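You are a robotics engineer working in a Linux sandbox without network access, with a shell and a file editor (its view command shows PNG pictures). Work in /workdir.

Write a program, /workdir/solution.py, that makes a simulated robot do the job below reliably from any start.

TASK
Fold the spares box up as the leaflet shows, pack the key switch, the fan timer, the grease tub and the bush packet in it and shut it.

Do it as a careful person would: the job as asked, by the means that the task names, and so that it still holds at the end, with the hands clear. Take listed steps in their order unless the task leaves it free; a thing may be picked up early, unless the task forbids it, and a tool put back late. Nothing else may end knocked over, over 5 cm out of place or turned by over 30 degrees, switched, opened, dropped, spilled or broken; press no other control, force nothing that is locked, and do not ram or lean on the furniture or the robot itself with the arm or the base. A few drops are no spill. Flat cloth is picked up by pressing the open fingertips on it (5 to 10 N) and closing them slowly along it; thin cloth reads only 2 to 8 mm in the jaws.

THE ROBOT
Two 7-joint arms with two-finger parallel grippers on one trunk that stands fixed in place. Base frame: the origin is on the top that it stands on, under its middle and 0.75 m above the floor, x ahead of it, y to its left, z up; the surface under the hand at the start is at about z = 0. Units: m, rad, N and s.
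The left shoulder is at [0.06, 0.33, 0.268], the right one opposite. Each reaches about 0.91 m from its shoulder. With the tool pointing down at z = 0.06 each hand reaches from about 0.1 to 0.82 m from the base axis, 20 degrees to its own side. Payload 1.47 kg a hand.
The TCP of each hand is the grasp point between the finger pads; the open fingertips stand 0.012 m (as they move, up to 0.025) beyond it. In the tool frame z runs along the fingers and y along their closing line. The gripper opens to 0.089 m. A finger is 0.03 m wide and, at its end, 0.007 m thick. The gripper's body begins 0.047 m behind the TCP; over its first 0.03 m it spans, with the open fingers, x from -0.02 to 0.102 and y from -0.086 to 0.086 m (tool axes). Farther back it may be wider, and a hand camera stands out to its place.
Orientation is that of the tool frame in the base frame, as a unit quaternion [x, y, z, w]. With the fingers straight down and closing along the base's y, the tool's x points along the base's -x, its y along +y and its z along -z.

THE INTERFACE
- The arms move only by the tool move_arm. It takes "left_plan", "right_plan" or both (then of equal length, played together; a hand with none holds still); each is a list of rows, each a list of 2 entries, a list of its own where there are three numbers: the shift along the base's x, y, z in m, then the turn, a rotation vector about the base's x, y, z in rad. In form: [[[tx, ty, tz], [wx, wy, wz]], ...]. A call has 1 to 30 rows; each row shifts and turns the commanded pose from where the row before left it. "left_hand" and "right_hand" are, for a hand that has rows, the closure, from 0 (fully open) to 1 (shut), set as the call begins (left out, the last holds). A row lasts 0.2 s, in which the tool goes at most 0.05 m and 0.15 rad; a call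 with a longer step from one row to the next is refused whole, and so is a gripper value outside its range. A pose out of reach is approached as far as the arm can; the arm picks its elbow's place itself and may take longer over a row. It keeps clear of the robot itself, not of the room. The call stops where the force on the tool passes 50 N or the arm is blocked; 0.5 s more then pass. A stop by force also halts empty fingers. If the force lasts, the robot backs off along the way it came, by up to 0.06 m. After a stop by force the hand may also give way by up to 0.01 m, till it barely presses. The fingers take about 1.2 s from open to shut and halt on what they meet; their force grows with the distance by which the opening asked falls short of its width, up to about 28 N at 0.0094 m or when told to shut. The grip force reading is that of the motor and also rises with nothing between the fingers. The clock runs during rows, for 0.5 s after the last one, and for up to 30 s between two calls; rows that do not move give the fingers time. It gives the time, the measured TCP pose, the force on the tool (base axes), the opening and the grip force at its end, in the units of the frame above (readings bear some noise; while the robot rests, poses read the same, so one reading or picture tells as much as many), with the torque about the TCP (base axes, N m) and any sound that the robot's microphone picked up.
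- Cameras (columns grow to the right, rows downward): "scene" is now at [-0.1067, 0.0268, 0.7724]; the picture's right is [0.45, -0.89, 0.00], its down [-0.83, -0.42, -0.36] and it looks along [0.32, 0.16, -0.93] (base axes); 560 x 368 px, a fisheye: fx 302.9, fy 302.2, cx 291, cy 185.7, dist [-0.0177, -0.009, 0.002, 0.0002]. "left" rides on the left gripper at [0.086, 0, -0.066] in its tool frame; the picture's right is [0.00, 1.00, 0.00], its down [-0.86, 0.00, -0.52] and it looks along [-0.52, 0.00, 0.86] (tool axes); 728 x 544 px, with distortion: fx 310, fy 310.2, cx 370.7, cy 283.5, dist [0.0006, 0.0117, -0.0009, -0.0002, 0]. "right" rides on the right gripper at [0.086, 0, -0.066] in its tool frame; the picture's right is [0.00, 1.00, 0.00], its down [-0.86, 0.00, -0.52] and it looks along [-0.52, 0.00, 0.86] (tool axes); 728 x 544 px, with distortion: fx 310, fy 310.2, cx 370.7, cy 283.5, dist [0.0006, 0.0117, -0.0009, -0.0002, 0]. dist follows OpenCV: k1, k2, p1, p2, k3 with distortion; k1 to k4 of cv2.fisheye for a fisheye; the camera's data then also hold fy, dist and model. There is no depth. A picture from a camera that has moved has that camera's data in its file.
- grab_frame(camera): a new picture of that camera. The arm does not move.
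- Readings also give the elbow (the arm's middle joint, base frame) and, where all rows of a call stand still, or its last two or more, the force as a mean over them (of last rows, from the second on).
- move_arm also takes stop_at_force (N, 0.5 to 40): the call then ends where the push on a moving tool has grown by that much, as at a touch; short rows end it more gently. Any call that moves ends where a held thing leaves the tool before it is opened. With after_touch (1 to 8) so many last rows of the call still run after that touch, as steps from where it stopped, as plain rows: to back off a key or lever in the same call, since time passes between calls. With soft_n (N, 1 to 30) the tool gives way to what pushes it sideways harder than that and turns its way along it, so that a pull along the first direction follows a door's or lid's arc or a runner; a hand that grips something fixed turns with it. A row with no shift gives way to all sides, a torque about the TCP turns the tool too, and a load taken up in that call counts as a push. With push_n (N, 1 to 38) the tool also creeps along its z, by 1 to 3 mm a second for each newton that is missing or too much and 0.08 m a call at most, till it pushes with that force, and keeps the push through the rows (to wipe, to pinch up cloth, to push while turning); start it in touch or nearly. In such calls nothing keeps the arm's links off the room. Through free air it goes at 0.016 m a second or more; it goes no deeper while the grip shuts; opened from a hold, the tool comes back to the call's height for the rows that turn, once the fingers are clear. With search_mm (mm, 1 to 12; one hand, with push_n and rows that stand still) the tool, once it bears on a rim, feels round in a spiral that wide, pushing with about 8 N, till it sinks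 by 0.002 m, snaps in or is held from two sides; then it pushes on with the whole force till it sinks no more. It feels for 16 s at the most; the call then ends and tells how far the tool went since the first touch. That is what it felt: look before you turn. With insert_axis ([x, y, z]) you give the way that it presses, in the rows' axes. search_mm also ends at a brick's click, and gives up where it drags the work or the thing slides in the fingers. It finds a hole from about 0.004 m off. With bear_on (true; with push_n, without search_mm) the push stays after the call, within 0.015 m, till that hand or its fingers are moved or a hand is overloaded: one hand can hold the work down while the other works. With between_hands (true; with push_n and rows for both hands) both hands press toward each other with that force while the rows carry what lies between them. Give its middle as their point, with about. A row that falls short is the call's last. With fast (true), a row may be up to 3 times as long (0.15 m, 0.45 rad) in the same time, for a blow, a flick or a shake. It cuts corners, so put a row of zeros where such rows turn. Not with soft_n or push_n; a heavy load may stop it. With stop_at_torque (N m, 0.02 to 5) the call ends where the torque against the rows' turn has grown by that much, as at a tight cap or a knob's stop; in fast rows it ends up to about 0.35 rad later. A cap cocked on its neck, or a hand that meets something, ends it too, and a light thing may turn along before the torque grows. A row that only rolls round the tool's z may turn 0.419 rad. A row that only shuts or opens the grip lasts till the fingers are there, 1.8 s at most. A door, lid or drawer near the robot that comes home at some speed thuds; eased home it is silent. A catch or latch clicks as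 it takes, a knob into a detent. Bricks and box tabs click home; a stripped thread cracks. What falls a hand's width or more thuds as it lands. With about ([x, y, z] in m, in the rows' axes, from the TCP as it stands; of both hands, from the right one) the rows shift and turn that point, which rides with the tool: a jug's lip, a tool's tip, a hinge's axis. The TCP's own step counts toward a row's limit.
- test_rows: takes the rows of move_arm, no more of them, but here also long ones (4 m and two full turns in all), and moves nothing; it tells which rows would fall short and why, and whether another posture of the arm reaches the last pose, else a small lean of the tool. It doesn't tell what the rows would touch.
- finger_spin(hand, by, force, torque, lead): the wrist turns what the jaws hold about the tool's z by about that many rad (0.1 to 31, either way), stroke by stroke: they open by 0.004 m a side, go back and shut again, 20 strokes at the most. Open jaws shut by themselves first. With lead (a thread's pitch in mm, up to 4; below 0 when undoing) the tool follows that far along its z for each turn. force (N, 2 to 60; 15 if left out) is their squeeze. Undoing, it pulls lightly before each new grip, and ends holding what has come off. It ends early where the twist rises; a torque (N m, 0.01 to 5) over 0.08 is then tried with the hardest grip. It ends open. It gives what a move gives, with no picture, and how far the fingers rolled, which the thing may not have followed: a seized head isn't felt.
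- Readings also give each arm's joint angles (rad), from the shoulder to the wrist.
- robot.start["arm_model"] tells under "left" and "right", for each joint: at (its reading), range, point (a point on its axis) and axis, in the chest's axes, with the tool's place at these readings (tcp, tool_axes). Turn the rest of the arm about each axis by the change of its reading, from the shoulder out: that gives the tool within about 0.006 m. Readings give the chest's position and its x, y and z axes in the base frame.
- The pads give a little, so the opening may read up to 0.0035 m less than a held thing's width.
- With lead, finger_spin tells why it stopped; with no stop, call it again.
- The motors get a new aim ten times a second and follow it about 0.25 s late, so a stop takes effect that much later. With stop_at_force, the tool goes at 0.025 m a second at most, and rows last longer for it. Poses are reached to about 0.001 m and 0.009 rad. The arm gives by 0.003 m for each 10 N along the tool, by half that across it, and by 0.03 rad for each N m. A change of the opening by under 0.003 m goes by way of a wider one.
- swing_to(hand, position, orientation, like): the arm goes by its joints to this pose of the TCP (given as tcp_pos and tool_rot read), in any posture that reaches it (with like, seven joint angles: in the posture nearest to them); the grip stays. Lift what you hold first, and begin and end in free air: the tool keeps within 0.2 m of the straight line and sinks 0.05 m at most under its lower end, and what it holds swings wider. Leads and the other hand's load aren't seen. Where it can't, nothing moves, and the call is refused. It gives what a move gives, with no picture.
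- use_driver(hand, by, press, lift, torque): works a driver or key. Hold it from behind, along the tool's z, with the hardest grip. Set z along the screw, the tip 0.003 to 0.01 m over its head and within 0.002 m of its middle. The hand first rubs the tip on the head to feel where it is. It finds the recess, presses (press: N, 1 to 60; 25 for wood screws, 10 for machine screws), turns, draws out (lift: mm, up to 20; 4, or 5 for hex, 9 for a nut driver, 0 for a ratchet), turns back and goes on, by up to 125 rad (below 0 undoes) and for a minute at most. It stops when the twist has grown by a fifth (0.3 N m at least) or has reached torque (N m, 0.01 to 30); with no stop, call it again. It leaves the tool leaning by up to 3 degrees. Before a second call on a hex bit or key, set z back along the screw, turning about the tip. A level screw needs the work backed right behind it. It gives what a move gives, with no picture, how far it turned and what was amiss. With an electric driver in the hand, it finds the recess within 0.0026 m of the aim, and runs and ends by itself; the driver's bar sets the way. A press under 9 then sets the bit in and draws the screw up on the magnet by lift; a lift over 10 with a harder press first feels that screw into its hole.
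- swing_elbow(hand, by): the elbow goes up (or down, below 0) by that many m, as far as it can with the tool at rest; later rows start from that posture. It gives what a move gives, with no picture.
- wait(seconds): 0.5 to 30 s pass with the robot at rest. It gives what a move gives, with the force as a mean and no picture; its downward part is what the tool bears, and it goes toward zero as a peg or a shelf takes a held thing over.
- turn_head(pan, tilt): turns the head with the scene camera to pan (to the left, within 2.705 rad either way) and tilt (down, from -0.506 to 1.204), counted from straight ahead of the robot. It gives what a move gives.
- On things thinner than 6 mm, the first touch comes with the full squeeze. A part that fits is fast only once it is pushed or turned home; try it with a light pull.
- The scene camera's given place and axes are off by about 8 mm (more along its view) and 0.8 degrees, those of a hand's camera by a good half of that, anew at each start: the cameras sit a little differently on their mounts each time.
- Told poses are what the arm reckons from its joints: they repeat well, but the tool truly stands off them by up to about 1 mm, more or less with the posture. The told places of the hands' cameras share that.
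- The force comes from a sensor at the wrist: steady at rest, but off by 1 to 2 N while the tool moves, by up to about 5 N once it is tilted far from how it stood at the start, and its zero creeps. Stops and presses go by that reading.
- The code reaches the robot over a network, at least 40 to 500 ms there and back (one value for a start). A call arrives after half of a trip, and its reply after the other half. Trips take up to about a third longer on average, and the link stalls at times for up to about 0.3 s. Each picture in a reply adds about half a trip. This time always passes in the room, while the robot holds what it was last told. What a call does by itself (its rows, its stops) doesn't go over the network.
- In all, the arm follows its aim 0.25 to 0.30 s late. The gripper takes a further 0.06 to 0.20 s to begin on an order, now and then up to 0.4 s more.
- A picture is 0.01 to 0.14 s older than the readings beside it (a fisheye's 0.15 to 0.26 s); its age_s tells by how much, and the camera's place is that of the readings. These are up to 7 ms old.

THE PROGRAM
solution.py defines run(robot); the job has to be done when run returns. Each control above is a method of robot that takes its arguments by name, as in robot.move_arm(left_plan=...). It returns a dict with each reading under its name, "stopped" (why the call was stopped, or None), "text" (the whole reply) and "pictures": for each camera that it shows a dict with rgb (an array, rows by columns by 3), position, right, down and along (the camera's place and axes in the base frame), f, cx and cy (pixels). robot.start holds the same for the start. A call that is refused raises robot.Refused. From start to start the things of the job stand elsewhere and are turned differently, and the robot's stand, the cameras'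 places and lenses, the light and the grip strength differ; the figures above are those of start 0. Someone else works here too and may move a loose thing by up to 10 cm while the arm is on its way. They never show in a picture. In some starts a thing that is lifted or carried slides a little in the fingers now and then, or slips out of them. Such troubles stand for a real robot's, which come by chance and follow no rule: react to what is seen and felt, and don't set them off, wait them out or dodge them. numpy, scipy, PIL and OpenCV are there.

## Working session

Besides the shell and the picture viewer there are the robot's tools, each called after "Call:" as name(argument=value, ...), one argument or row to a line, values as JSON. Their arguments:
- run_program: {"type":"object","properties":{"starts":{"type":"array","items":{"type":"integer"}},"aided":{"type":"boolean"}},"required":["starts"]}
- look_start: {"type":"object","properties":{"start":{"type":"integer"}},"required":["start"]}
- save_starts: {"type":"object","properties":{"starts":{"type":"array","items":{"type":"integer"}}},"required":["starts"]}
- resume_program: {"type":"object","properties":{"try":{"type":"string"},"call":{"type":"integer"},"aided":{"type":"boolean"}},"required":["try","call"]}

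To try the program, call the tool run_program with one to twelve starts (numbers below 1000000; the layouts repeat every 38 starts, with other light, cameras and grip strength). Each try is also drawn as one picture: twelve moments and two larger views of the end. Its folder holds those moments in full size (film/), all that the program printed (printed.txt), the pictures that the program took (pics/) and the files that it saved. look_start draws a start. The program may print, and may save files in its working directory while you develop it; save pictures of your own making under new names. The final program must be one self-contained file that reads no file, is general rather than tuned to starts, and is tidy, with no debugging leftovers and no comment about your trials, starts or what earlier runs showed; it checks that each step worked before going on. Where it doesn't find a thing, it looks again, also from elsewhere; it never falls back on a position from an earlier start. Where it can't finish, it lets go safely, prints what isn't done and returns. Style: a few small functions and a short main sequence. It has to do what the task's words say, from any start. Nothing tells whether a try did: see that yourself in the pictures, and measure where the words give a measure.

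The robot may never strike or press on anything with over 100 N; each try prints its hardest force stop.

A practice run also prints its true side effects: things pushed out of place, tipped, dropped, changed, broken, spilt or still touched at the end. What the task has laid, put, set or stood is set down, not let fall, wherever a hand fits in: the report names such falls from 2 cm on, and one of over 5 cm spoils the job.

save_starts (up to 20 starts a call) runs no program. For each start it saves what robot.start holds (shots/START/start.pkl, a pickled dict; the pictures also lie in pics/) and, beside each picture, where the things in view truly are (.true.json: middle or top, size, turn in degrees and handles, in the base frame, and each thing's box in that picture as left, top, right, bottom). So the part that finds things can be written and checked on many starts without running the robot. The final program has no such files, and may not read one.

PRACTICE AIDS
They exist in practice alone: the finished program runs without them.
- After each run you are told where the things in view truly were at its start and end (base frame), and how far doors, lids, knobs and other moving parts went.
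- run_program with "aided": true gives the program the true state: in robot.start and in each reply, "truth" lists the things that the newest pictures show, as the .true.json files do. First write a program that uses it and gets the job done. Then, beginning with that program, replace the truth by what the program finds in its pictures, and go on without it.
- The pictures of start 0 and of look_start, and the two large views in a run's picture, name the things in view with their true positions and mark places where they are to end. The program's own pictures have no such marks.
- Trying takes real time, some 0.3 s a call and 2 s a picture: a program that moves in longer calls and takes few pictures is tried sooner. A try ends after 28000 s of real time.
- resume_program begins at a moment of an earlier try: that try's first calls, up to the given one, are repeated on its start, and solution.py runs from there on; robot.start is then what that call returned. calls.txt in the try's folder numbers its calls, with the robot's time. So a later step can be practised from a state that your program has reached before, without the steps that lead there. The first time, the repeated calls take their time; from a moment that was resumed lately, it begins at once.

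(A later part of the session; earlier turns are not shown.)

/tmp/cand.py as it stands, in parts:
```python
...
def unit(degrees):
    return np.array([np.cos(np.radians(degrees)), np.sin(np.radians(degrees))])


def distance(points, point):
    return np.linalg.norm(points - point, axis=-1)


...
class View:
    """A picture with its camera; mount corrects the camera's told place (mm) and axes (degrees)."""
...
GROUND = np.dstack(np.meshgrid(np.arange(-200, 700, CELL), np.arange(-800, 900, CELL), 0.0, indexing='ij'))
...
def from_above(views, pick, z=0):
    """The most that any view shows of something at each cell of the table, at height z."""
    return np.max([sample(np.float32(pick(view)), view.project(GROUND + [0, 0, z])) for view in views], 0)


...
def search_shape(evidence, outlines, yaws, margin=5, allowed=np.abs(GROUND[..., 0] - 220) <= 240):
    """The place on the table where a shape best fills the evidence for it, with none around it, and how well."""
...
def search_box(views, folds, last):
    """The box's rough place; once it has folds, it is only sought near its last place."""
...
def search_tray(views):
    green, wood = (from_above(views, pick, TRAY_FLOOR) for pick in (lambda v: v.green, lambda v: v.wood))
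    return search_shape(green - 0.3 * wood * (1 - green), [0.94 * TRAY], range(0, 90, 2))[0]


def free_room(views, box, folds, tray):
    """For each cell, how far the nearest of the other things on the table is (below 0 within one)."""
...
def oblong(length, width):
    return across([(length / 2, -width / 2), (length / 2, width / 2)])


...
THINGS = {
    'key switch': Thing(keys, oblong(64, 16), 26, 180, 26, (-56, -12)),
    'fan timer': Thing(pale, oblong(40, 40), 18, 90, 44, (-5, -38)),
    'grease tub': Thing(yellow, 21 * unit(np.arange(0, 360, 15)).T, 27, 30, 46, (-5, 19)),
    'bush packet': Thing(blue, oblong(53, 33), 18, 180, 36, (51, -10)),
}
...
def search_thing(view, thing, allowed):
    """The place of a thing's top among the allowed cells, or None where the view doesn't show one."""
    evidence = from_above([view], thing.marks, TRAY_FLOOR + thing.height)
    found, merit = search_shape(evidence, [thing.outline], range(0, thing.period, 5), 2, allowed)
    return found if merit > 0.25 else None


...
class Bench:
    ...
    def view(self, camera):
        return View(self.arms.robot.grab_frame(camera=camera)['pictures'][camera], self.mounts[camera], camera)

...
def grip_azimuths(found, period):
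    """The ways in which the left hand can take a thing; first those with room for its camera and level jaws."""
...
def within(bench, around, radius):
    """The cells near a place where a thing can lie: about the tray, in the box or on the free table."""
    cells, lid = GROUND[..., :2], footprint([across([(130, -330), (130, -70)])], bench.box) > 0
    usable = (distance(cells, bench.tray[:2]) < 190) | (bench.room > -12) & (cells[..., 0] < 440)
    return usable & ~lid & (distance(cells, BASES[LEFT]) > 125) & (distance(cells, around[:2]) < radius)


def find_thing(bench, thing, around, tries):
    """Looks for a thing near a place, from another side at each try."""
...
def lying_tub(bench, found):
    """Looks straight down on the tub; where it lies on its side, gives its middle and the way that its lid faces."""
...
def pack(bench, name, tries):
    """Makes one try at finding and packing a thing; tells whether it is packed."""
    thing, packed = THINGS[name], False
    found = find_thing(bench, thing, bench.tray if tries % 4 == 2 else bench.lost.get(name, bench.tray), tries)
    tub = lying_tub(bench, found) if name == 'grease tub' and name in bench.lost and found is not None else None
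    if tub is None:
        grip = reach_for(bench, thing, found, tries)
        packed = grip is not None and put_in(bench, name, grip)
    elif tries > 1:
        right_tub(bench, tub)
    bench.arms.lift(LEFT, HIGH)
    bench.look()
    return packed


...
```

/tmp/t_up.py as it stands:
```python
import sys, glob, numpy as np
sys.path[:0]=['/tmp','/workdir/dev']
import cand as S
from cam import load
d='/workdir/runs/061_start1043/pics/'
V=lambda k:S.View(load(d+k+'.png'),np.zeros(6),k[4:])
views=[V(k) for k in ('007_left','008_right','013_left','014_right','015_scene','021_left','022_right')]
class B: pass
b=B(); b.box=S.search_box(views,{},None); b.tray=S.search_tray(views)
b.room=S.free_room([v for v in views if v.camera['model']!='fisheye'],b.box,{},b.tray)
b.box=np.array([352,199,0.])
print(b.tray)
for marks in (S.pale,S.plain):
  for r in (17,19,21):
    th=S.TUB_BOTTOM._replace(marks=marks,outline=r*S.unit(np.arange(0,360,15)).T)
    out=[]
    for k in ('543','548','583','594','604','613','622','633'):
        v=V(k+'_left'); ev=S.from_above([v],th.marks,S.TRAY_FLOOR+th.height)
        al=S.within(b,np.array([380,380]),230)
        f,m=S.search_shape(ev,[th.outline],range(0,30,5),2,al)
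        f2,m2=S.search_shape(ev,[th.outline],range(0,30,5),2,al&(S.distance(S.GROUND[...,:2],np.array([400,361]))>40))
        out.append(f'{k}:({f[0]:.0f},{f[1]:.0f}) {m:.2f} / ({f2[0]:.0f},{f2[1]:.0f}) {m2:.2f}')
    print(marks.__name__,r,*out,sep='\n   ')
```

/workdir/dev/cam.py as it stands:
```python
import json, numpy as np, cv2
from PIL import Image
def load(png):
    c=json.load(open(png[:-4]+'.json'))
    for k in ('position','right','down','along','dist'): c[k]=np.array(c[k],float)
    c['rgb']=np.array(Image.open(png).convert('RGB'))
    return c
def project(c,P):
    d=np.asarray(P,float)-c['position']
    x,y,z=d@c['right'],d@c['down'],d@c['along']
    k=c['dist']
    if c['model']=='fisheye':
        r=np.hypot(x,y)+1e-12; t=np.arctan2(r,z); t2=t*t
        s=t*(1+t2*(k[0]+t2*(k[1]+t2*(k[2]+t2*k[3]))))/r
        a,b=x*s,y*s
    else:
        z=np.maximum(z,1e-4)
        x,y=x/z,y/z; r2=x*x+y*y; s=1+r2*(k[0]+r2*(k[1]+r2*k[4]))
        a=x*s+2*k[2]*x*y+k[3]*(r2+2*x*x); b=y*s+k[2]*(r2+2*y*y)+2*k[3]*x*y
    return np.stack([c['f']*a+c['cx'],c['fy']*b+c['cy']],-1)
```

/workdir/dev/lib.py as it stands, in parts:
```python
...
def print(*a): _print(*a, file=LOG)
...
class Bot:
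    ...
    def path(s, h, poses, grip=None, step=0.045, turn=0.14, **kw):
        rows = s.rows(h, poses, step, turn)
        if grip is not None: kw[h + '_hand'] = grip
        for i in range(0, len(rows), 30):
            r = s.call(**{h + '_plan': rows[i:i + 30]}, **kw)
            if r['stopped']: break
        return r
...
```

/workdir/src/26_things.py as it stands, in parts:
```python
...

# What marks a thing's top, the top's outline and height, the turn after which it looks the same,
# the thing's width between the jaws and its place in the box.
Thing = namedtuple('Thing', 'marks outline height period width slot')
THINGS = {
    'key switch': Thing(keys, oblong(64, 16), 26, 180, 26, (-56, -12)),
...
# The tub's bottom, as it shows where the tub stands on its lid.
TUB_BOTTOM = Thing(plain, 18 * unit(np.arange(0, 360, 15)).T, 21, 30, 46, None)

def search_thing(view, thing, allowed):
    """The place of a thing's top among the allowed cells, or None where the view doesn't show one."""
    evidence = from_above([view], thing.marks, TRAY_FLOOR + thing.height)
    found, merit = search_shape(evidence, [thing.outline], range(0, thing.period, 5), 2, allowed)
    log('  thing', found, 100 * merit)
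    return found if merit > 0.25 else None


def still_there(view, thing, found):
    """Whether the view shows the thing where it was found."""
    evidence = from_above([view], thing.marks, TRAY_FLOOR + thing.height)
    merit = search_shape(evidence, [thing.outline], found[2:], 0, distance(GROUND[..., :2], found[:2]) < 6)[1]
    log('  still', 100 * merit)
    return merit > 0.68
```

```bash
cd /workdir; cat > /tmp/t_up2.py <<'E'
import sys, glob, os, numpy as np
sys.path[:0]=['/tmp','/workdir/dev']
import cand as S
from cam import load
from multiprocessing import Pool
def foreign(view): return np.clip(1-view.wood-view.green,0,1)
def white(view): return view.white
class B: pass
def one(d):
    V=lambda p:S.View(load(p),np.zeros(6),p.split('_')[-1][:-4])
    ps=sorted(glob.glob(d+'/pics/*.png'))
    views=[V(p) for p in ps[3:10]]
    b=B(); b.box=S.search_box(views,{},None); b.tray=S.search_tray(views)
    b.room=S.free_room([v for v in views if v.camera['model']!='fisheye'],b.box,{},b.tray)
    b.box=np.array([340,120,0.])
    L=[p for p in ps if p.endswith('left.png') and int(os.path.basename(p)[:3])>400]
    L=[p for p in L if not os.path.exists(os.path.dirname(p)+'/%03d_right.png'%(int(os.path.basename(p)[:3])+1))]
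    out=[d]
    for p in L[:3]:
        v=V(p); al=S.within(b,b.tray,230)
        k=S.search_thing(v,S.THINGS['key switch'],al)
        if k is None: continue
        row=os.path.basename(p)[:3]+f' z{v.eye[2]:.0f}'
        for (l,w,h) in ((70,28,20),(74,32,14)):
            ev=S.from_above([v],foreign,S.TRAY_FLOOR+h)
            near=S.distance(S.GROUND[...,:2],k[:2])<25
            f,m=S.search_shape(ev,[S.oblong(l,w)],range(0,180,10),2,al&near)
            f2,m2=S.search_shape(ev,[S.oblong(l,w)],range(0,180,10),2,al&~near&(S.distance(S.GROUND[...,:2],b.tray[:2])>120))
            row+=f' | d{S.distance(f[:2],k[:2]):.0f} a{(f[2]-k[2]+90)%180-90:.0f} {m:.2f} false {m2:.2f}'
        out.append(row)
    return '\n  '.join(out)
if __name__=='__main__':
    with Pool(4) as P: print(*P.map(one,sorted(glob.glob('runs/061_start*'))[:8]),sep='\n')
E
timeout 250 python3 /tmp/t_up2.py; sed -i 's/for marks in (S.pale,S.plain):/def white(v): return v.white\ndef foreign(view): return np.clip(1-view.wood-view.green,0,1)\nfor marks in (white,foreign):/; s/for r in (17,19,21)/for r in (21,22.5)/' /tmp/t_up.py; python3 /tmp/t_up.py
```

```text
runs/061_start1001
  442 z315 | d0 a5 0.22 false 0.32 | d0 a5 0.29 false 0.26
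  445 z221 | d24 a55 -0.22 false 0.08 | d24 a55 -0.23 false 0.09
  447 z145 | d20 a50 -0.25 false 0.10 | d24 a50 -0.23 false 0.09
runs/061_start1043
  460 z315 | d20 a0 0.07 false 0.25 | d0 a0 0.11 false 0.26
  463 z221 | d24 a0 0.22 false 0.20 | d4 a0 0.23 false 0.19
  465 z145 | d20 a-10 0.14 false 0.31 | d16 a-10 0.15 false 0.25
runs/061_start1084
  449 z315 | d6 a0 -0.00 false 0.03 | d24 a-90 -0.02 false 0.03
  452 z220 | d20 a0 -0.32 false 0.05 | d24 a-90 -0.32 false 0.08
  454 z144 | d20 a0 -0.32 false 0.09 | d24 a-90 -0.30 false 0.05
runs/061_start1123
  432 z316 | d0 a-10 0.16 false 0.01 | d0 a-10 0.18 false 0.02
  435 z220 | d8 a-10 0.08 false 0.05 | d4 a-10 0.10 false 0.05
  437 z144 | d24 a80 -0.21 false 0.09 | d24 a-10 -0.19 false 0.04
runs/061_start1168
  448 z315 | d0 a-10 0.19 false 0.31 | d0 a-10 0.22 false 0.33
  451 z220 | d24 a-10 0.02 false 0.27 | d24 a-10 0.01 false 0.18
  453 z144 | d24 a80 -0.05 false 0.39 | d24 a80 -0.01 false 0.39
runs/061_start1207
  520 z316 | d20 a-75 -0.09 false 0.05 | d20 a-75 -0.10 false 0.05
  524 z220 | d24 a15 -0.23 false 0.05 | d20 a-75 -0.22 false 0.04
  526 z145 | d23 a15 -0.16 false 0.19 | d24 a-75 -0.16 false 0.21
runs/061_start1219
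  454 z315 | d6 a5 0.08 false 0.26 | d6 a5 0.05 false 0.24
  457 z221 | d13 a5 0.07 false 0.27 | d16 a5 0.03 false 0.28
  459 z145 | d23 a5 -0.13 false 0.33 | d24 a5 -0.11 false 0.34
runs/061_start1269
  487 z315 | d4 a5 -0.05 false 0.07 | d4 a5 -0.05 false 0.06
  491 z220 | d13 a5 0.12 false 0.19 | d13 a5 0.06 false 0.19
  493 z144 | d4 a5 0.14 false 0.32 | d9 a5 0.15 false 0.38
[208. 596.   8.]
white
   21
   543:(388,360) 0.72 / (176,384) 0.19
   548:(408,364) 0.72 / (300,184) 0.22
   583:(292,168) 0.18 / (292,168) 0.18
   594:(400,372) 0.49 / (420,264) 0.16
   604:(408,364) 0.67 / (304,184) 0.28
   613:(392,364) 0.58 / (276,180) 0.18
   622:(388,364) 0.46 / (424,200) 0.23
   633:(408,364) 0.67 / (304,184) 0.26
white
   22.5
   543:(388,364) 0.65 / (176,384) 0.15
   548:(408,364) 0.67 / (304,184) 0.08
   583:(436,176) 0.09 / (436,176) 0.09
   594:(396,372) 0.43 / (420,264) 0.10
   604:(408,364) 0.62 / (308,184) 0.10
   613:(392,364) 0.53 / (276,180) 0.24
   622:(388,368) 0.46 / (428,196) 0.09
   633:(408,364) 0.63 / (308,184) 0.10
foreign
   21
   543:(388,360) 0.70 / (176,384) 0.19
   548:(408,364) 0.66 / (320,500) 0.15
   583:(284,480) 0.11 / (284,480) 0.11
   594:(400,372) 0.49 / (292,540) 0.09
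   604:(408,364) 0.61 / (320,496) 0.13
   613:(392,364) 0.57 / (284,540) 0.05
   622:(388,364) 0.42 / (380,396) 0.31
   633:(408,364) 0.62 / (320,500) 0.15
foreign
   22.5
   543:(388,364) 0.63 / (176,384) 0.15
   548:(408,364) 0.61 / (320,500) 0.11
   583:(284,476) 0.14 / (284,476) 0.14
   594:(400,372) 0.42 / (296,544) 0.02
   604:(408,364) 0.56 / (320,496) 0.10
   613:(392,364) 0.52 / (432,452) 0.00
   622:(388,368) 0.39 / (380,396) 0.24
   633:(408,364) 0.58 / (320,500) 0.10
```

```bash
cd /workdir; python3 - <<'E'
p='src/26_things.py'; s=open(p).read()
s=s.replace("""# What marks a thing's top, the top's outline and height, the turn after which it looks the same,
# the thing's width between the jaws and its place in the box.
Thing = namedtuple('Thing', 'marks outline height period width slot')
""","""# What marks a thing's top, the top's outline and height, the turn after which it looks the same,
# the thing's width between the jaws, its place in the box and how well the marks must fit the outline.
Thing = namedtuple('Thing', 'marks outline height period width slot least', defaults=[0.25])
""")
s=s.replace("TUB_BOTTOM = Thing(plain, 18 * unit(np.arange(0, 360, 15)).T, 21, 30, 46, None)","TUB_BOTTOM = THINGS['grease tub']._replace(marks=plain, height=22, least=0.48)")
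s=s.replace("return found if merit > 0.25 else None","return found if merit > thing.least else None")
open(p,'w').write(s)
p='src/40_pack.py'; s=open(p).read()
old=s[s.index("    thing, packed = THINGS[name], False\n"):s.index("    if tub is None:\n")]
new="""    thing, packed, loose_tub = THINGS[name], False, name == 'grease tub' and name in bench.lost
    around = bench.tray if tries % 4 == 2 else bench.lost.get(name, bench.tray)
    found = find_thing(bench, thing, around, tries)
    if loose_tub and found is None:
        thing, found = TUB_BOTTOM, find_thing(bench, TUB_BOTTOM, around, tries)
    tub = lying_tub(bench, found) if loose_tub and found is not None else None
"""
s=s.replace(old,new)
open(p,'w').write(s)
E
python3 dev/final.py /tmp/cand.py; diff /tmp/final_061.py /tmp/cand.py; grep -n "def hover" -A22 /tmp/cand.py
cat > /tmp/t_up3.py <<'E'
import sys, glob, numpy as np
sys.path[:0]=['/tmp','/workdir/dev']
import cand as S
from cam import load
d='/workdir/runs/061_start1043/pics/'
V=lambda k:S.View(load(d+k+'.png'),np.zeros(6),k[4:])
views=[V(k) for k in ('007_left','008_right','013_left','014_right','015_scene','021_left','022_right')]
class B: pass
b=B(); b.box=S.search_box(views,{},None); b.tray=S.search_tray(views)
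b.room=S.free_room([v for v in views if v.camera['model']!='fisheye'],b.box,{},b.tray)
b.box=np.array([352,199,0.])
for k in ('527','543','548','583','594','604','613','622','633'):
    v=V(k+'_left'); al=S.within(b,np.array([380,380]),230)
    f=S.search_thing(v,S.TUB_BOTTOM,al)
    print(k,f,S.search_thing(v,S.THINGS['grease tub'],al), f is not None and (S.search_thing(v,S.LID_EDGE,S.within(b,f,60)), S.still_there(v,S.TUB_BOTTOM,f)))
print(S.grip_azimuths(np.array([400,361,0]),30))
E
python3 /tmp/t_up3.py
```

```text
undefined set() unused set()
1349 lines; longest 120
550a551,554
> def plain(view):
>     return ramp(view.colour, 0.32, 0.2) * ramp(view.light, 50, 70)
> 
> 
566,567c570,571
< # the thing's width between the jaws and its place in the box.
< Thing = namedtuple('Thing', 'marks outline height period width slot')
---
> # the thing's width between the jaws, its place in the box and how well the marks must fit the outline.
> Thing = namedtuple('Thing', 'marks outline height period width slot least', defaults=[0.25])
575a580,581
> # The tub's bottom, as it shows where the tub stands on its lid.
> TUB_BOTTOM = THINGS['grease tub']._replace(marks=plain, height=22, least=0.48)
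582c588
<     return found if merit > 0.25 else None
---
>     return found if merit > thing.least else None
1289,1291c1295,1300
<     thing, packed = THINGS[name], False
<     found = find_thing(bench, thing, bench.tray if tries % 4 == 2 else bench.lost.get(name, bench.tray), tries)
<     tub = lying_tub(bench, found) if name == 'grease tub' and name in bench.lost and found is not None else None
---
>     thing, packed, loose_tub = THINGS[name], False, name == 'grease tub' and name in bench.lost
>     around = bench.tray if tries % 4 == 2 else bench.lost.get(name, bench.tray)
>     found = find_thing(bench, thing, around, tries)
>     if loose_tub and found is None:
>         thing, found = TUB_BOTTOM, find_thing(bench, TUB_BOTTOM, around, tries)
>     tub = lying_tub(bench, found) if loose_tub and found is not None else None
199:    def hover(self, goals, by_joints=False):
200-        """Takes the hands, shut, to places high over the table, and sets their elbows straight there."""
201-        goals = {hand: kept_off(hand, pose) for hand, pose in goals.items()}
202-        if not by_joints:
203-            self.travel(goals, z=110, slack=50, width=0)
204-        for hand, pose in goals.items():
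205-            if by_joints or abs(self.reply[hand + '_joint angles'][2]) > 0.3:
206-                self.swing(hand, pose)
207-
208-    def press(self, hand, force, give, rounds):
209-        """Moves on, by give mm for each newton that is missing, till what the hand touches pushes back so hard."""
210-        for _ in range(rounds):
211-            shift = np.clip(give * (self.force(hand) - force), -6, 6)
212-            self.move(hand, *[self.aim[hand] + [*shift, 0, 0, 0]] * 2, step=4)
213-
214-    def bear(self, hand, force):
215-        """Presses down, and keeps pressing till that hand is moved again."""
216-        self.press(hand, [0, 0, force], 0.2, 4)
217-        along = force * np.cos(np.radians(np.hypot(*self.aim[hand][4:])))
218-        self.move(hand, *[self.aim[hand]] * 3, push_n=float(along), bear_on=True)
219-
220-
221-# Seeing the box
527 None [248. 568.  15.] False
543 [388. 360.  25.] None (None, np.True_)
548 [408. 364.  15.] None (array([400., 340.,  80.]), np.True_)
583 None None False
594 [400. 372.  25.] None (None, np.True_)
604 [408. 364.  15.] None (None, np.True_)
613 [392. 364.  25.] None (None, np.True_)
622 [388. 368.  15.] [376. 400.  15.] (None, np.True_)
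633 [408. 364.  15.] None (None, np.True_)
[np.int64(90), np.int64(60), np.int64(120), np.int64(30), np.int64(0), np.int64(-30), np.int64(-60), np.int64(-90), np.int64(-120)]
```

```bash
cd /workdir; cp /tmp/cand.py solution.py; cp /tmp/cand.py /tmp/final_062.py; python3 -c "import solution"; python3 -c "print([s%38 for s in (1520,1560,1602,1641,1680,1719,1760,1802,1843,1884,1924)])"
```

```text
[0, 2, 6, 7, 8, 9, 12, 16, 19, 22, 24]
```

Call:
run_program(
  starts=[1043,1520,1560,1602,1641,1680,1719,1760,1802,1843,1884,1924],
)

```text
start 1043: the program ran to its end; ended at 994 s after 546 calls; force stops 0; side effects: none; picture: runs/062_start1043/film.png
truly, at the start (base frame, m): spares box middle [0.187, 0.155, 0.002], turned -110.0 degrees; key switch middle [0.152, 0.638, 0.022], turned -86.0 degrees; spares box inside top [0.188, 0.154, 0.003], turned -110.0 degrees; fan timer middle [0.24, 0.66, 0.024], turned -86.0 degrees; grease tub middle [0.252, 0.566, 0.022], turned -86.0 degrees; bush packet middle [0.164, 0.542, 0.019], turned 4.0 degrees; spares box lid middle [0.359, 0.093, 0.002], turned to 0.0 degrees (shut 90.0, open 0.0); spares box right lid wing middle [0.328, -0.001, 0.002], turned to 0.0 degrees (shut 90.0, open 0.0); spares box back wall middle [0.275, 0.123, 0.002], turned to -0.0 degrees (shut 90.0, open 0.0); spares box right back ear middle [0.238, 0.021, 0.002], turned to 0.0 degrees (shut 90.0, open 0.0); rim cap middle [0.442, 0.07, 0.645], turned -90.0 degrees; rim cap middle [0.442, 0.025, 0.645], turned -90.0 degrees; spares tray middle [0.204, 0.607, 0.007], turned -86.0 degrees; spares box lid flap middle [0.438, 0.064, 0.002], turned to 0.0 degrees (shut 90.0, open 0.0); rim cap middle [0.442, -0.02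, 0.645], turned -90.0 degrees; spares box left lid wing middle [0.395, 0.185, 0.002], turned to 0.0 degrees (shut 90.0, open 0.0)
truly, at the end (base frame, m): spares box inside top [0.353, 0.198, 0.003], turned 179.0 degrees; spares box wall top middle [0.354, 0.269, 0.047], turned to 86.3 degrees (shut 90.0, open 0.0); spares box lid middle [0.352, 0.193, 0.045], turned to 94.2 degrees (shut 90.0, open 0.0); spares box lid flap middle [0.354, 0.26, 0.025], turned to 85.4 degrees (shut 90.0, open 0.0); spares box inner wall middle [0.354, 0.265, 0.025], turned to 92.8 degrees (shut 90.0, open 0.0); spares box front wall middle [0.354, 0.272, 0.024], turned to 89.4 degrees (shut 90.0, open 0.0); spares box back wall middle [0.351, 0.127, 0.024], turned to 87.3 degrees (shut 90.0, open 0.0); spares box right lid wing middle [0.27, 0.197, 0.028], turned to 87.6 degrees (shut 90.0, open 0.0); spares box left lid wing middle [0.435, 0.194, 0.028], turned to 87.6 degrees (shut 90.0, open 0.0); spares box right side middle [0.266, 0.202, 0.024], turned to 89.4 degrees (shut 90.0, open 0.0); spares box left side middle [0.439, 0.199, 0.024], turned to 89.6 degrees (shut 90.0, open 0.0); box leaflet middle [0.611, 0.207, 0.133], turned -89.0 degrees; blue work shorts middle [0.39, -0.255, 0.029], its own corners (two of the hem, then the upper outer ends) [[0.356, -0.301, 0.002], [0.452, -0.29, 0.001], [0.458, -0.295, 0.035], [0.391, -0.342, 0.001]], the middle of its top edge [0.479, -0.243, 0.055], 24% lying open; rim cap middle [0.442, 0.025, 0.645], turned -90.0 degrees; rim cap middle [0.442, 0.07, 0.645], turned -90.0 degrees; rim cap middle [0.442, -0.02, 0.645], turned -90.0 degrees
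truly, parts that move: spares box lid turns from 90 (shut) to 0 (open) degrees: 0 at the start, -0.3 to 94.2 on the way, 94.2 at the end; spares box right lid wing turns from 90 (shut) to 0 (open) degrees: 0 at the start, -0.1 to 150.4 on the way, 87.6 at the end; spares box back wall turns from 90 (shut) to 0 (open) degrees: -0 at the start, -0.6 to 90.7 on the way, 87.3 at the end; spares box right back ear turns from 90 (shut) to 0 (open) degrees: 0 at the start, -21.1 to 148.7 on the way, 89.4 at the end; spares box lid flap turns from 90 (shut) to 0 (open) degrees: 0 at the start, 0 to 134.6 on the way, 85.4 at the end; spares box left lid wing turns from 90 (shut) to 0 (open) degrees: 0 at the start, 0 to 150.9 on the way, 87.6 at the end; spares box right side turns from 90 (shut) to 0 (open) degrees: 0 at the start, 0 to 143.7 on the way, 89.4 at the end; spares box left back ear turns from 90 (shut) to 0 (open) degrees: 0 at the start, -27.2 to 167 on the way, 89.4 at the end

start 1520: the program ran to its end; ended at 990 s after 551 calls; force stops 1, the hardest at 50 N; side effects: none; picture: runs/062_start1520/film.png
truly, at the start (base frame, m): spares box middle [0.213, -0.179, 0.002], turned 167.0 degrees; key switch middle [0.248, 0.241, 0.022], turned -175.0 degrees; spares box inside top [0.213, -0.18, 0.003], turned 167.0 degrees; fan timer middle [0.271, 0.153, 0.024], turned -175.0 degrees; grease tub middle [0.176, 0.139, 0.022], turned -175.0 degrees; bush packet middle [0.152, 0.228, 0.019], turned -85.0 degrees; spares box left front ear middle [0.341, -0.109, 0.002], turned to -0.0 degrees (shut 90.0, open 0.0); box leaflet middle [0.591, -0.155, 0.133], turned -86.0 degrees; spares box left side middle [0.319, -0.203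, 0.002], turned to 0.0 degrees (shut 90.0, open 0.0); rim cap middle [0.442, 0.28, 0.645], turned -90.0 degrees; rim cap middle [0.442, 0.235, 0.645], turned -90.0 degrees; rim cap middle [0.442, 0.19, 0.645], turned -90.0 degrees; fan vane middle [0.442, -0.16, 0.655], turned 0.0 degrees; fan vane middle [0.442, -0.09, 0.655], turned 0.0 degrees; spares box front wall middle [0.234, -0.087, 0.002], turned to -0.0 degrees (shut 90.0, open 0.0); rim cap middle [0.442, -0.23, 0.645], turned -90.0 degrees
truly, at the end (base frame, m): spares box inside top [0.358, -0.005, 0.003], turned 179.0 degrees; spares box wall top middle [0.359, 0.065, 0.047], turned to 85.2 degrees (shut 90.0, open 0.0); spares box lid middle [0.357, -0.01, 0.043], turned to 95.3 degrees (shut 90.0, open 0.0); spares box inner wall middle [0.359, 0.062, 0.025], turned to 93.8 degrees (shut 90.0, open 0.0); spares box front wall middle [0.359, 0.069, 0.024], turned to 89.4 degrees (shut 90.0, open 0.0); spares box lid flap middle [0.359, 0.057, 0.022], turned to 84.3 degrees (shut 90.0, open 0.0); spares box back wall middle [0.356, -0.076, 0.024], turned to 87.4 degrees (shut 90.0, open 0.0); spares box right lid wing middle [0.275, -0.007, 0.026], turned to 87.7 degrees (shut 90.0, open 0.0); spares box left lid wing middle [0.44, -0.009, 0.026], turned to 87.6 degrees (shut 90.0, open 0.0); spares box right side middle [0.271, -0.002, 0.024], turned to 89.7 degrees (shut 90.0, open 0.0); spares box left side middle [0.444, -0.005, 0.024], turned to 89.8 degrees (shut 90.0, open 0.0); box leaflet middle [0.591, -0.155, 0.133], turned -86.0 degrees; spares tray middle [0.217, 0.188, 0.007], turned -175.0 degrees; rim cap middle [0.442, -0.23, 0.645], turned -90.0 degrees; fan vane middle [0.442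, 0.05, 0.655], turned 0.0 degrees; fan vane middle [0.442, -0.16, 0.655], turned 0.0 degrees
truly, parts that move: spares box left front ear turns from 90 (shut) to 0 (open) degrees: -0 at the start, -27.9 to 168.5 on the way, 89.6 at the end; spares box left side turns from 90 (shut) to 0 (open) degrees: 0 at the start, 0 to 146.8 on the way, 89.8 at the end; spares box front wall turns from 90 (shut) to 0 (open) degrees: -0 at the start, -0 to 91.3 on the way, 89.4 at the end; spares box wall top turns from 90 (shut) to 0 (open) degrees: -0 at the start, -0.1 to 98.1 on the way, 85.2 at the end; spares box inner wall turns from 90 (shut) to 0 (open) degrees: 0 at the start, 0 to 108.3 on the way, 93.8 at the end; spares box left back ear turns from 90 (shut) to 0 (open) degrees: 0 at the start, -27.9 to 167.1 on the way, 89.4 at the end; spares box back wall turns from 90 (shut) to 0 (open) degrees: -0 at the start, -0.2 to 90.7 on the way, 87.4 at the end; spares box right front ear turns from 90 (shut) to 0 (open) degrees: -0 at the start, -27 to 150.5 on the way, 89.6 at the end

start 1560: the program ran to its end; ended at 1005 s after 525 calls; force stops 1, the hardest at 52 N; side effects: none; picture: runs/062_start1560/film.png
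truly, at the start (base frame, m): spares box middle [0.274, -0.196, 0.002], turned 177.0 degrees; key switch middle [0.286, 0.228, 0.022], turned -137.0 degrees; spares box inside top [0.274, -0.197, 0.003], turned 177.0 degrees; fan timer middle [0.358, 0.173, 0.024], turned -137.0 degrees; grease tub middle [0.291, 0.104, 0.022], turned -137.0 degrees; bush packet middle [0.218, 0.159, 0.019], turned -47.0 degrees; spares box left front ear middle [0.387, -0.104, 0.002], turned to -0.0 degrees (shut 90.0, open 0.0); box leaflet middle [0.583, -0.294, 0.133], turned -92.0 degrees; spares box left side middle [0.383, -0.2, 0.002], turned to 0.0 degrees (shut 90.0, open 0.0); rim cap middle [0.442, 0.18, 0.645], turned -90.0 degrees; spares box front wall middle [0.278, -0.101, 0.002], turned to -0.0 degrees (shut 90.0, open 0.0); spares box wall top middle [0.279, -0.076, 0.002], turned to -0.0 degrees (shut 90.0, open 0.0); spares box inner wall middle [0.28, -0.05, 0.002], turned to 0.0 degrees (shut 90.0, open 0.0); rim cap middle [0.442, 0.135, 0.645], turned -90.0 degrees; spares tray middle [0.294, 0.168, 0.007], turned -137.0 degrees; spares box left back ear middle [0.379, -0.294, 0.002], turned to 0.0 degrees (shut 90.0, open 0.0)
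truly, at the end (base frame, m): spares box inside top [0.355, -0.061, 0.003], turned 179.0 degrees; spares box wall top middle [0.356, 0.009, 0.047], turned to 85.3 degrees (shut 90.0, open 0.0); spares box lid middle [0.355, -0.066, 0.043], turned to 95.0 degrees (shut 90.0, open 0.0); spares box inner wall middle [0.356, 0.005, 0.025], turned to 93.8 degrees (shut 90.0, open 0.0); spares box front wall middle [0.356, 0.012, 0.024], turned to 89.4 degrees (shut 90.0, open 0.0); spares box lid flap middle [0.355, 0.001, 0.022], turned to 84.7 degrees (shut 90.0, open 0.0); spares box back wall middle [0.354, -0.132, 0.024], turned to 87.8 degrees (shut 90.0, open 0.0); spares box right lid wing middle [0.272, -0.064, 0.026], turned to 89.1 degrees (shut 90.0, open 0.0); spares box left lid wing middle [0.437, -0.065, 0.026], turned to 87.6 degrees (shut 90.0, open 0.0); spares box right side middle [0.268, -0.059, 0.024], turned to 89.7 degrees (shut 90.0, open 0.0); spares box left side middle [0.441, -0.061, 0.024], turned to 89.8 degrees (shut 90.0, open 0.0); box leaflet middle [0.583, -0.294, 0.133], turned -92.0 degrees; spares tray middle [0.294, 0.168, 0.007], turned -137.0 degrees; fan vane middle [0.442, -0.19, 0.655], turned 0.0 degrees; fan vane middle [0.442, 0.02, 0.655], turned 0.0 degrees; rim cap middle [0.442, 0.09, 0.645], turned -90.0 degrees
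truly, parts that move: spares box left front ear turns from 90 (shut) to 0 (open) degrees: -0 at the start, -27.2 to 169 on the way, 89.6 at the end; spares box left side turns from 90 (shut) to 0 (open) degrees: 0 at the start, 0 to 146 on the way, 89.8 at the end; spares box front wall turns from 90 (shut) to 0 (open) degrees: -0 at the start, -0 to 92.3 on the way, 89.4 at the end; spares box wall top turns from 90 (shut) to 0 (open) degrees: -0 at the start, -0.1 to 97.9 on the way, 85.3 at the end; spares box inner wall turns from 90 (shut) to 0 (open) degrees: 0 at the start, 0 to 108.1 on the way, 93.8 at the end; spares box left back ear turns from 90 (shut) to 0 (open) degrees: 0 at the start, -27.2 to 171.5 on the way, 92.7 at the end; spares box right front ear turns from 90 (shut) to 0 (open) degrees: -0 at the start, -22.6 to 149.8 on the way, 89.6 at the end; spares box right side turns from 90 (shut) to 0 (open) degrees: 0 at the start, 0 to 144.2 on the way, 89.7 at the end

start 1602: the program ran to its end; ended at 1000 s after 529 calls; force stops 0; side effects: none; picture: runs/062_start1602/film.png
truly, at the start (base frame, m): spares box middle [0.257, -0.278, 0.002], turned 127.0 degrees; key switch middle [0.248, 0.07, 0.022], turned 70.0 degrees; spares box inside top [0.256, -0.279, 0.003], turned 127.0 degrees; fan timer middle [0.158, 0.086, 0.024], turned 70.0 degrees; grease tub middle [0.186, 0.178, 0.022], turned 70.0 degrees; bush packet middle [0.276, 0.163, 0.019], turned 160.0 degrees; box leaflet middle [0.589, -0.277, 0.133], turned -95.0 degrees; spares box inner wall middle [0.373, -0.19, 0.002], turned to 0.0 degrees (shut 90.0, open 0.0); spares box wall top middle [0.353, -0.206, 0.002], turned to -0.0 degrees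 (shut 90.0, open 0.0); spares box front wall middle [0.332, -0.221, 0.002], turned to -0.0 degrees (shut 90.0, open 0.0); spares box left front ear middle [0.4, -0.307, 0.002], turned to -0.0 degrees (shut 90.0, open 0.0); spares box left side middle [0.322, -0.365, 0.002], turned to 0.0 degrees (shut 90.0, open 0.0); spares box right front ear middle [0.269, -0.132, 0.002], turned to -0.0 degrees (shut 90.0, open 0.0); fan vane middle [0.442, -0.26, 0.655], turned 0.0 degrees; fan vane middle [0.442, -0.19, 0.655], turned 0.0 degrees; spares box right side middle [0.191, -0.19, 0.002], turned to 0.0 degrees (shut 90.0, open 0.0)
truly, at the end (base frame, m): spares box inside top [0.359, -0.106, 0.003], turned 178.0 degrees; spares box wall top middle [0.361, -0.036, 0.047], turned to 84.4 degrees (shut 90.0, open 0.0); spares box lid middle [0.358, -0.112, 0.043], turned to 95.2 degrees (shut 90.0, open 0.0); spares box inner wall middle [0.361, -0.04, 0.025], turned to 94.7 degrees (shut 90.0, open 0.0); spares box front wall middle [0.361, -0.033, 0.024], turned to 89.4 degrees (shut 90.0, open 0.0); spares box lid flap middle [0.361, -0.045, 0.022], turned to 84.5 degrees (shut 90.0, open 0.0); spares box back wall middle [0.356, -0.177, 0.024], turned to 87.7 degrees (shut 90.0, open 0.0); spares box right lid wing middle [0.276, -0.107, 0.026], turned to 87.6 degrees (shut 90.0, open 0.0); spares box left lid wing middle [0.441, -0.112, 0.026], turned to 87.6 degrees (shut 90.0, open 0.0); spares box right side middle [0.272, -0.102, 0.024], turned to 89.7 degrees (shut 90.0, open 0.0); spares box left side middle [0.445, -0.108, 0.024], turned to 89.8 degrees (shut 90.0, open 0.0); box leaflet middle [0.589, -0.277, 0.133], turned -95.0 degrees; spares tray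 middle [0.213, 0.12, 0.007], turned 70.0 degrees; rim cap middle [0.442, -0.33, 0.645], turned -90.0 degrees; fan vane middle [0.442, -0.05, 0.655], turned 0.0 degrees; fan vane middle [0.442, -0.26, 0.655], turned 0.0 degrees
truly, parts that move: spares box inner wall turns from 90 (shut) to 0 (open) degrees: 0 at the start, 0 to 107.9 on the way, 94.7 at the end; spares box wall top turns from 90 (shut) to 0 (open) degrees: -0 at the start, -0.1 to 97.4 on the way, 84.4 at the end; spares box front wall turns from 90 (shut) to 0 (open) degrees: -0 at the start, -0 to 92 on the way, 89.4 at the end; spares box left front ear turns from 90 (shut) to 0 (open) degrees: -0 at the start, -26.9 to 167.5 on the way, 89.6 at the end; spares box left side turns from 90 (shut) to 0 (open) degrees: 0 at the start, 0 to 146 on the way, 89.8 at the end; spares box right front ear turns from 90 (shut) to 0 (open) degrees: -0 at the start, -25 to 149 on the way, 89.6 at the end; spares box right side turns from 90 (shut) to 0 (open) degrees: 0 at the start, 0 to 145.1 on the way, 89.7 at the end; spares box back wall turns from 90 (shut) to 0 (open) degrees: -0 at the start, -0.7 to 90.7 on the way, 87.7 at the end

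start 1641: the program ran to its end; ended at 942 s after 534 calls; force stops 0; side effects: none; picture: runs/062_start1641/film.png
truly, at the start (base frame, m): spares box middle [0.192, -0.145, 0.002], turned -100.0 degrees; key switch middle [0.311, 0.335, 0.022], turned -163.0 degrees; spares box inside top [0.193, -0.145, 0.003], turned -100.0 degrees; fan timer middle [0.351, 0.253, 0.024], turned -163.0 degrees; grease tub middle [0.262, 0.221, 0.022], turned -163.0 degrees; bush packet middle [0.219, 0.302, 0.019], turned -73.0 degrees; spares tray middle [0.292, 0.277, 0.007], turned -163.0 degrees; fan vane middle [0.442, 0.05, 0.655], turned 0.0 degrees; spares box left back ear middle [0.303, -0.054, 0.002], turned to 0.0 degrees (shut 90.0, open 0.0); fan vane middle [0.442, -0.02, 0.655], turned 0.0 degrees; fan vane middle [0.442, 0.12, 0.655], turned 0.0 degrees; spares box left side middle [0.211, -0.038, 0.002], turned to 0.0 degrees (shut 90.0, open 0.0); spares box left lid wing middle [0.392, -0.08, 0.002], turned to 0.0 degrees (shut 90.0, open 0.0); rim cap middle [0.442, 0.19, 0.645], turned -90.0 degrees; fan vane middle [0.442, -0.09, 0.655], turned 0.0 degrees; box leaflet middle [0.607, -0.035, 0.133], turned -92.0 degrees
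truly, at the end (base frame, m): spares box inside top [0.354, 0.056, 0.003], turned -180.0 degrees; spares box wall top middle [0.354, 0.126, 0.047], turned to 85.6 degrees (shut 90.0, open 0.0); spares box lid middle [0.354, 0.051, 0.045], turned to 93.6 degrees (shut 90.0, open 0.0); spares box lid flap middle [0.354, 0.118, 0.025], turned to 86.1 degrees (shut 90.0, open 0.0); spares box inner wall middle [0.354, 0.122, 0.025], turned to 93.5 degrees (shut 90.0, open 0.0); spares box front wall middle [0.354, 0.129, 0.024], turned to 89.4 degrees (shut 90.0, open 0.0); spares box back wall middle [0.354, -0.015, 0.024], turned to 87.7 degrees (shut 90.0, open 0.0); spares box right lid wing middle [0.271, 0.053, 0.028], turned to 87.6 degrees (shut 90.0, open 0.0); spares box left lid wing middle [0.437, 0.053, 0.028], turned to 87.6 degrees (shut 90.0, open 0.0); spares box right side middle [0.267, 0.057, 0.024], turned to 89.4 degrees (shut 90.0, open 0.0); spares box left side middle [0.441, 0.058, 0.024], turned to 89.4 degrees (shut 90.0, open 0.0); spares tray middle [0.292, 0.277, 0.007], turned -163.0 degrees; box leaflet middle [0.607, -0.035, 0.133], turned -92.0 degrees; rim cap middle [0.442, 0.19, 0.645], turned -90.0 degrees; fan vane middle [0.442, -0.09, 0.655], turned 0.0 degrees; fan vane middle [0.442, 0.12, 0.655], turned 0.0 degrees
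truly, parts that move: spares box left back ear turns from 90 (shut) to 0 (open) degrees: 0 at the start, -27.9 to 172 on the way, 92.4 at the end; spares box left side turns from 90 (shut) to 0 (open) degrees: 0 at the start, -0.1 to 146.7 on the way, 89.4 at the end; spares box left lid wing turns from 90 (shut) to 0 (open) degrees: 0 at the start, -0.1 to 148.8 on the way, 87.6 at the end; spares box back wall turns from 90 (shut) to 0 (open) degrees: -0 at the start, -0.2 to 90.7 on the way, 87.7 at the end; spares box left front ear turns from 90 (shut) to 0 (open) degrees: -0 at the start, -27.9 to 166.8 on the way, 89.6 at the end; spares box lid turns from 90 (shut) to 0 (open) degrees: 0 at the start, -0.5 to 93.6 on the way, 93.6 at the end; spares box lid flap turns from 90 (shut) to 0 (open) degrees: 0 at the start, 0 to 135 on the way, 86.1 at the end; spares box front wall turns from 90 (shut) to 0 (open) degrees: -0 at the start, -0 to 91.9 on the way, 89.4 at the end

start 1680: the program ran to its end; ended at 968 s after 541 calls; force stops 0; side effects: none; picture: runs/062_start1680/film.png
truly, at the start (base frame, m): spares box middle [0.224, -0.205, 0.002], turned 161.0 degrees; key switch middle [0.228, 0.234, 0.022], turned -82.0 degrees; spares box inside top [0.224, -0.207, 0.003], turned 161.0 degrees; fan timer middle [0.315, 0.261, 0.024], turned -82.0 degrees; grease tub middle [0.334, 0.168, 0.022], turned -82.0 degrees; bush packet middle [0.247, 0.138, 0.019], turned 8.0 degrees; box leaflet middle [0.602, -0.226, 0.133], turned -86.0 degrees; spares box left front ear middle [0.359, -0.149, 0.002], turned to -0.0 degrees (shut 90.0, open 0.0); spares box left side middle [0.327, -0.24, 0.002], turned to 0.0 degrees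 (shut 90.0, open 0.0); spares box wall top middle [0.263, -0.091, 0.002], turned to -0.0 degrees (shut 90.0, open 0.0); spares box front wall middle [0.255, -0.116, 0.002], turned to -0.0 degrees (shut 90.0, open 0.0); spares box inner wall middle [0.271, -0.067, 0.002], turned to 0.0 degrees (shut 90.0, open 0.0); spares box left back ear middle [0.297, -0.329, 0.002], turned to 0.0 degrees (shut 90.0, open 0.0); spares tray middle [0.283, 0.206, 0.007], turned -82.0 degrees; rim cap middle [0.442, 0.18, 0.645], turned -90.0 degrees; rim cap middle [0.442, 0.135, 0.645], turned -90.0 degrees
truly, at the end (base frame, m): spares box inside top [0.358, 0.006, 0.003], turned -180.0 degrees; spares box wall top middle [0.358, 0.076, 0.047], turned to 85.6 degrees (shut 90.0, open 0.0); spares box lid middle [0.358, 0.001, 0.045], turned to 93.8 degrees (shut 90.0, open 0.0); spares box inner wall middle [0.358, 0.073, 0.025], turned to 93.5 degrees (shut 90.0, open 0.0); spares box lid flap middle [0.358, 0.068, 0.025], turned to 86.0 degrees (shut 90.0, open 0.0); spares box front wall middle [0.358, 0.08, 0.024], turned to 89.4 degrees (shut 90.0, open 0.0); spares box back wall middle [0.358, -0.065, 0.024], turned to 87.8 degrees (shut 90.0, open 0.0); spares box right lid wing middle [0.275, 0.004, 0.028], turned to 87.6 degrees (shut 90.0, open 0.0); spares box left lid wing middle [0.441, 0.004, 0.028], turned to 87.6 degrees (shut 90.0, open 0.0); spares box right side middle [0.271, 0.008, 0.024], turned to 89.4 degrees (shut 90.0, open 0.0); spares box left side middle [0.445, 0.008, 0.024], turned to 89.5 degrees (shut 90.0, open 0.0); spares tray middle [0.283, 0.206, 0.007], turned -82.0 degrees; box leaflet middle [0.602, -0.226, 0.133], turned -86.0 degrees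; rim cap middle [0.442, 0.09, 0.645], turned -90.0 degrees; rim cap middle [0.442, 0.135, 0.645], turned -90.0 degrees; fan vane middle [0.442, -0.12, 0.655], turned 0.0 degrees
truly, parts that move: spares box left front ear turns from 90 (shut) to 0 (open) degrees: -0 at the start, -27.9 to 168.8 on the way, 89.6 at the end; spares box left side turns from 90 (shut) to 0 (open) degrees: 0 at the start, 0 to 146.8 on the way, 89.5 at the end; spares box wall top turns from 90 (shut) to 0 (open) degrees: -0 at the start, -0.1 to 97.9 on the way, 85.6 at the end; spares box front wall turns from 90 (shut) to 0 (open) degrees: -0 at the start, -0.1 to 91.8 on the way, 89.4 at the end; spares box inner wall turns from 90 (shut) to 0 (open) degrees: 0 at the start, 0 to 108.1 on the way, 93.5 at the end; spares box left back ear turns from 90 (shut) to 0 (open) degrees: 0 at the start, -27.9 to 170.7 on the way, 93.3 at the end; spares box back wall turns from 90 (shut) to 0 (open) degrees: -0 at the start, -0.2 to 90.8 on the way, 87.8 at the end; spares box right front ear turns from 90 (shut) to 0 (open) degrees: -0 at the start, -26.2 to 152.3 on the way, 89.6 at the end

start 1719: the program ran to its end; ended at 1045 s after 572 calls; force stops 1, the hardest at 59 N; side effects: none; picture: runs/062_start1719/film.png
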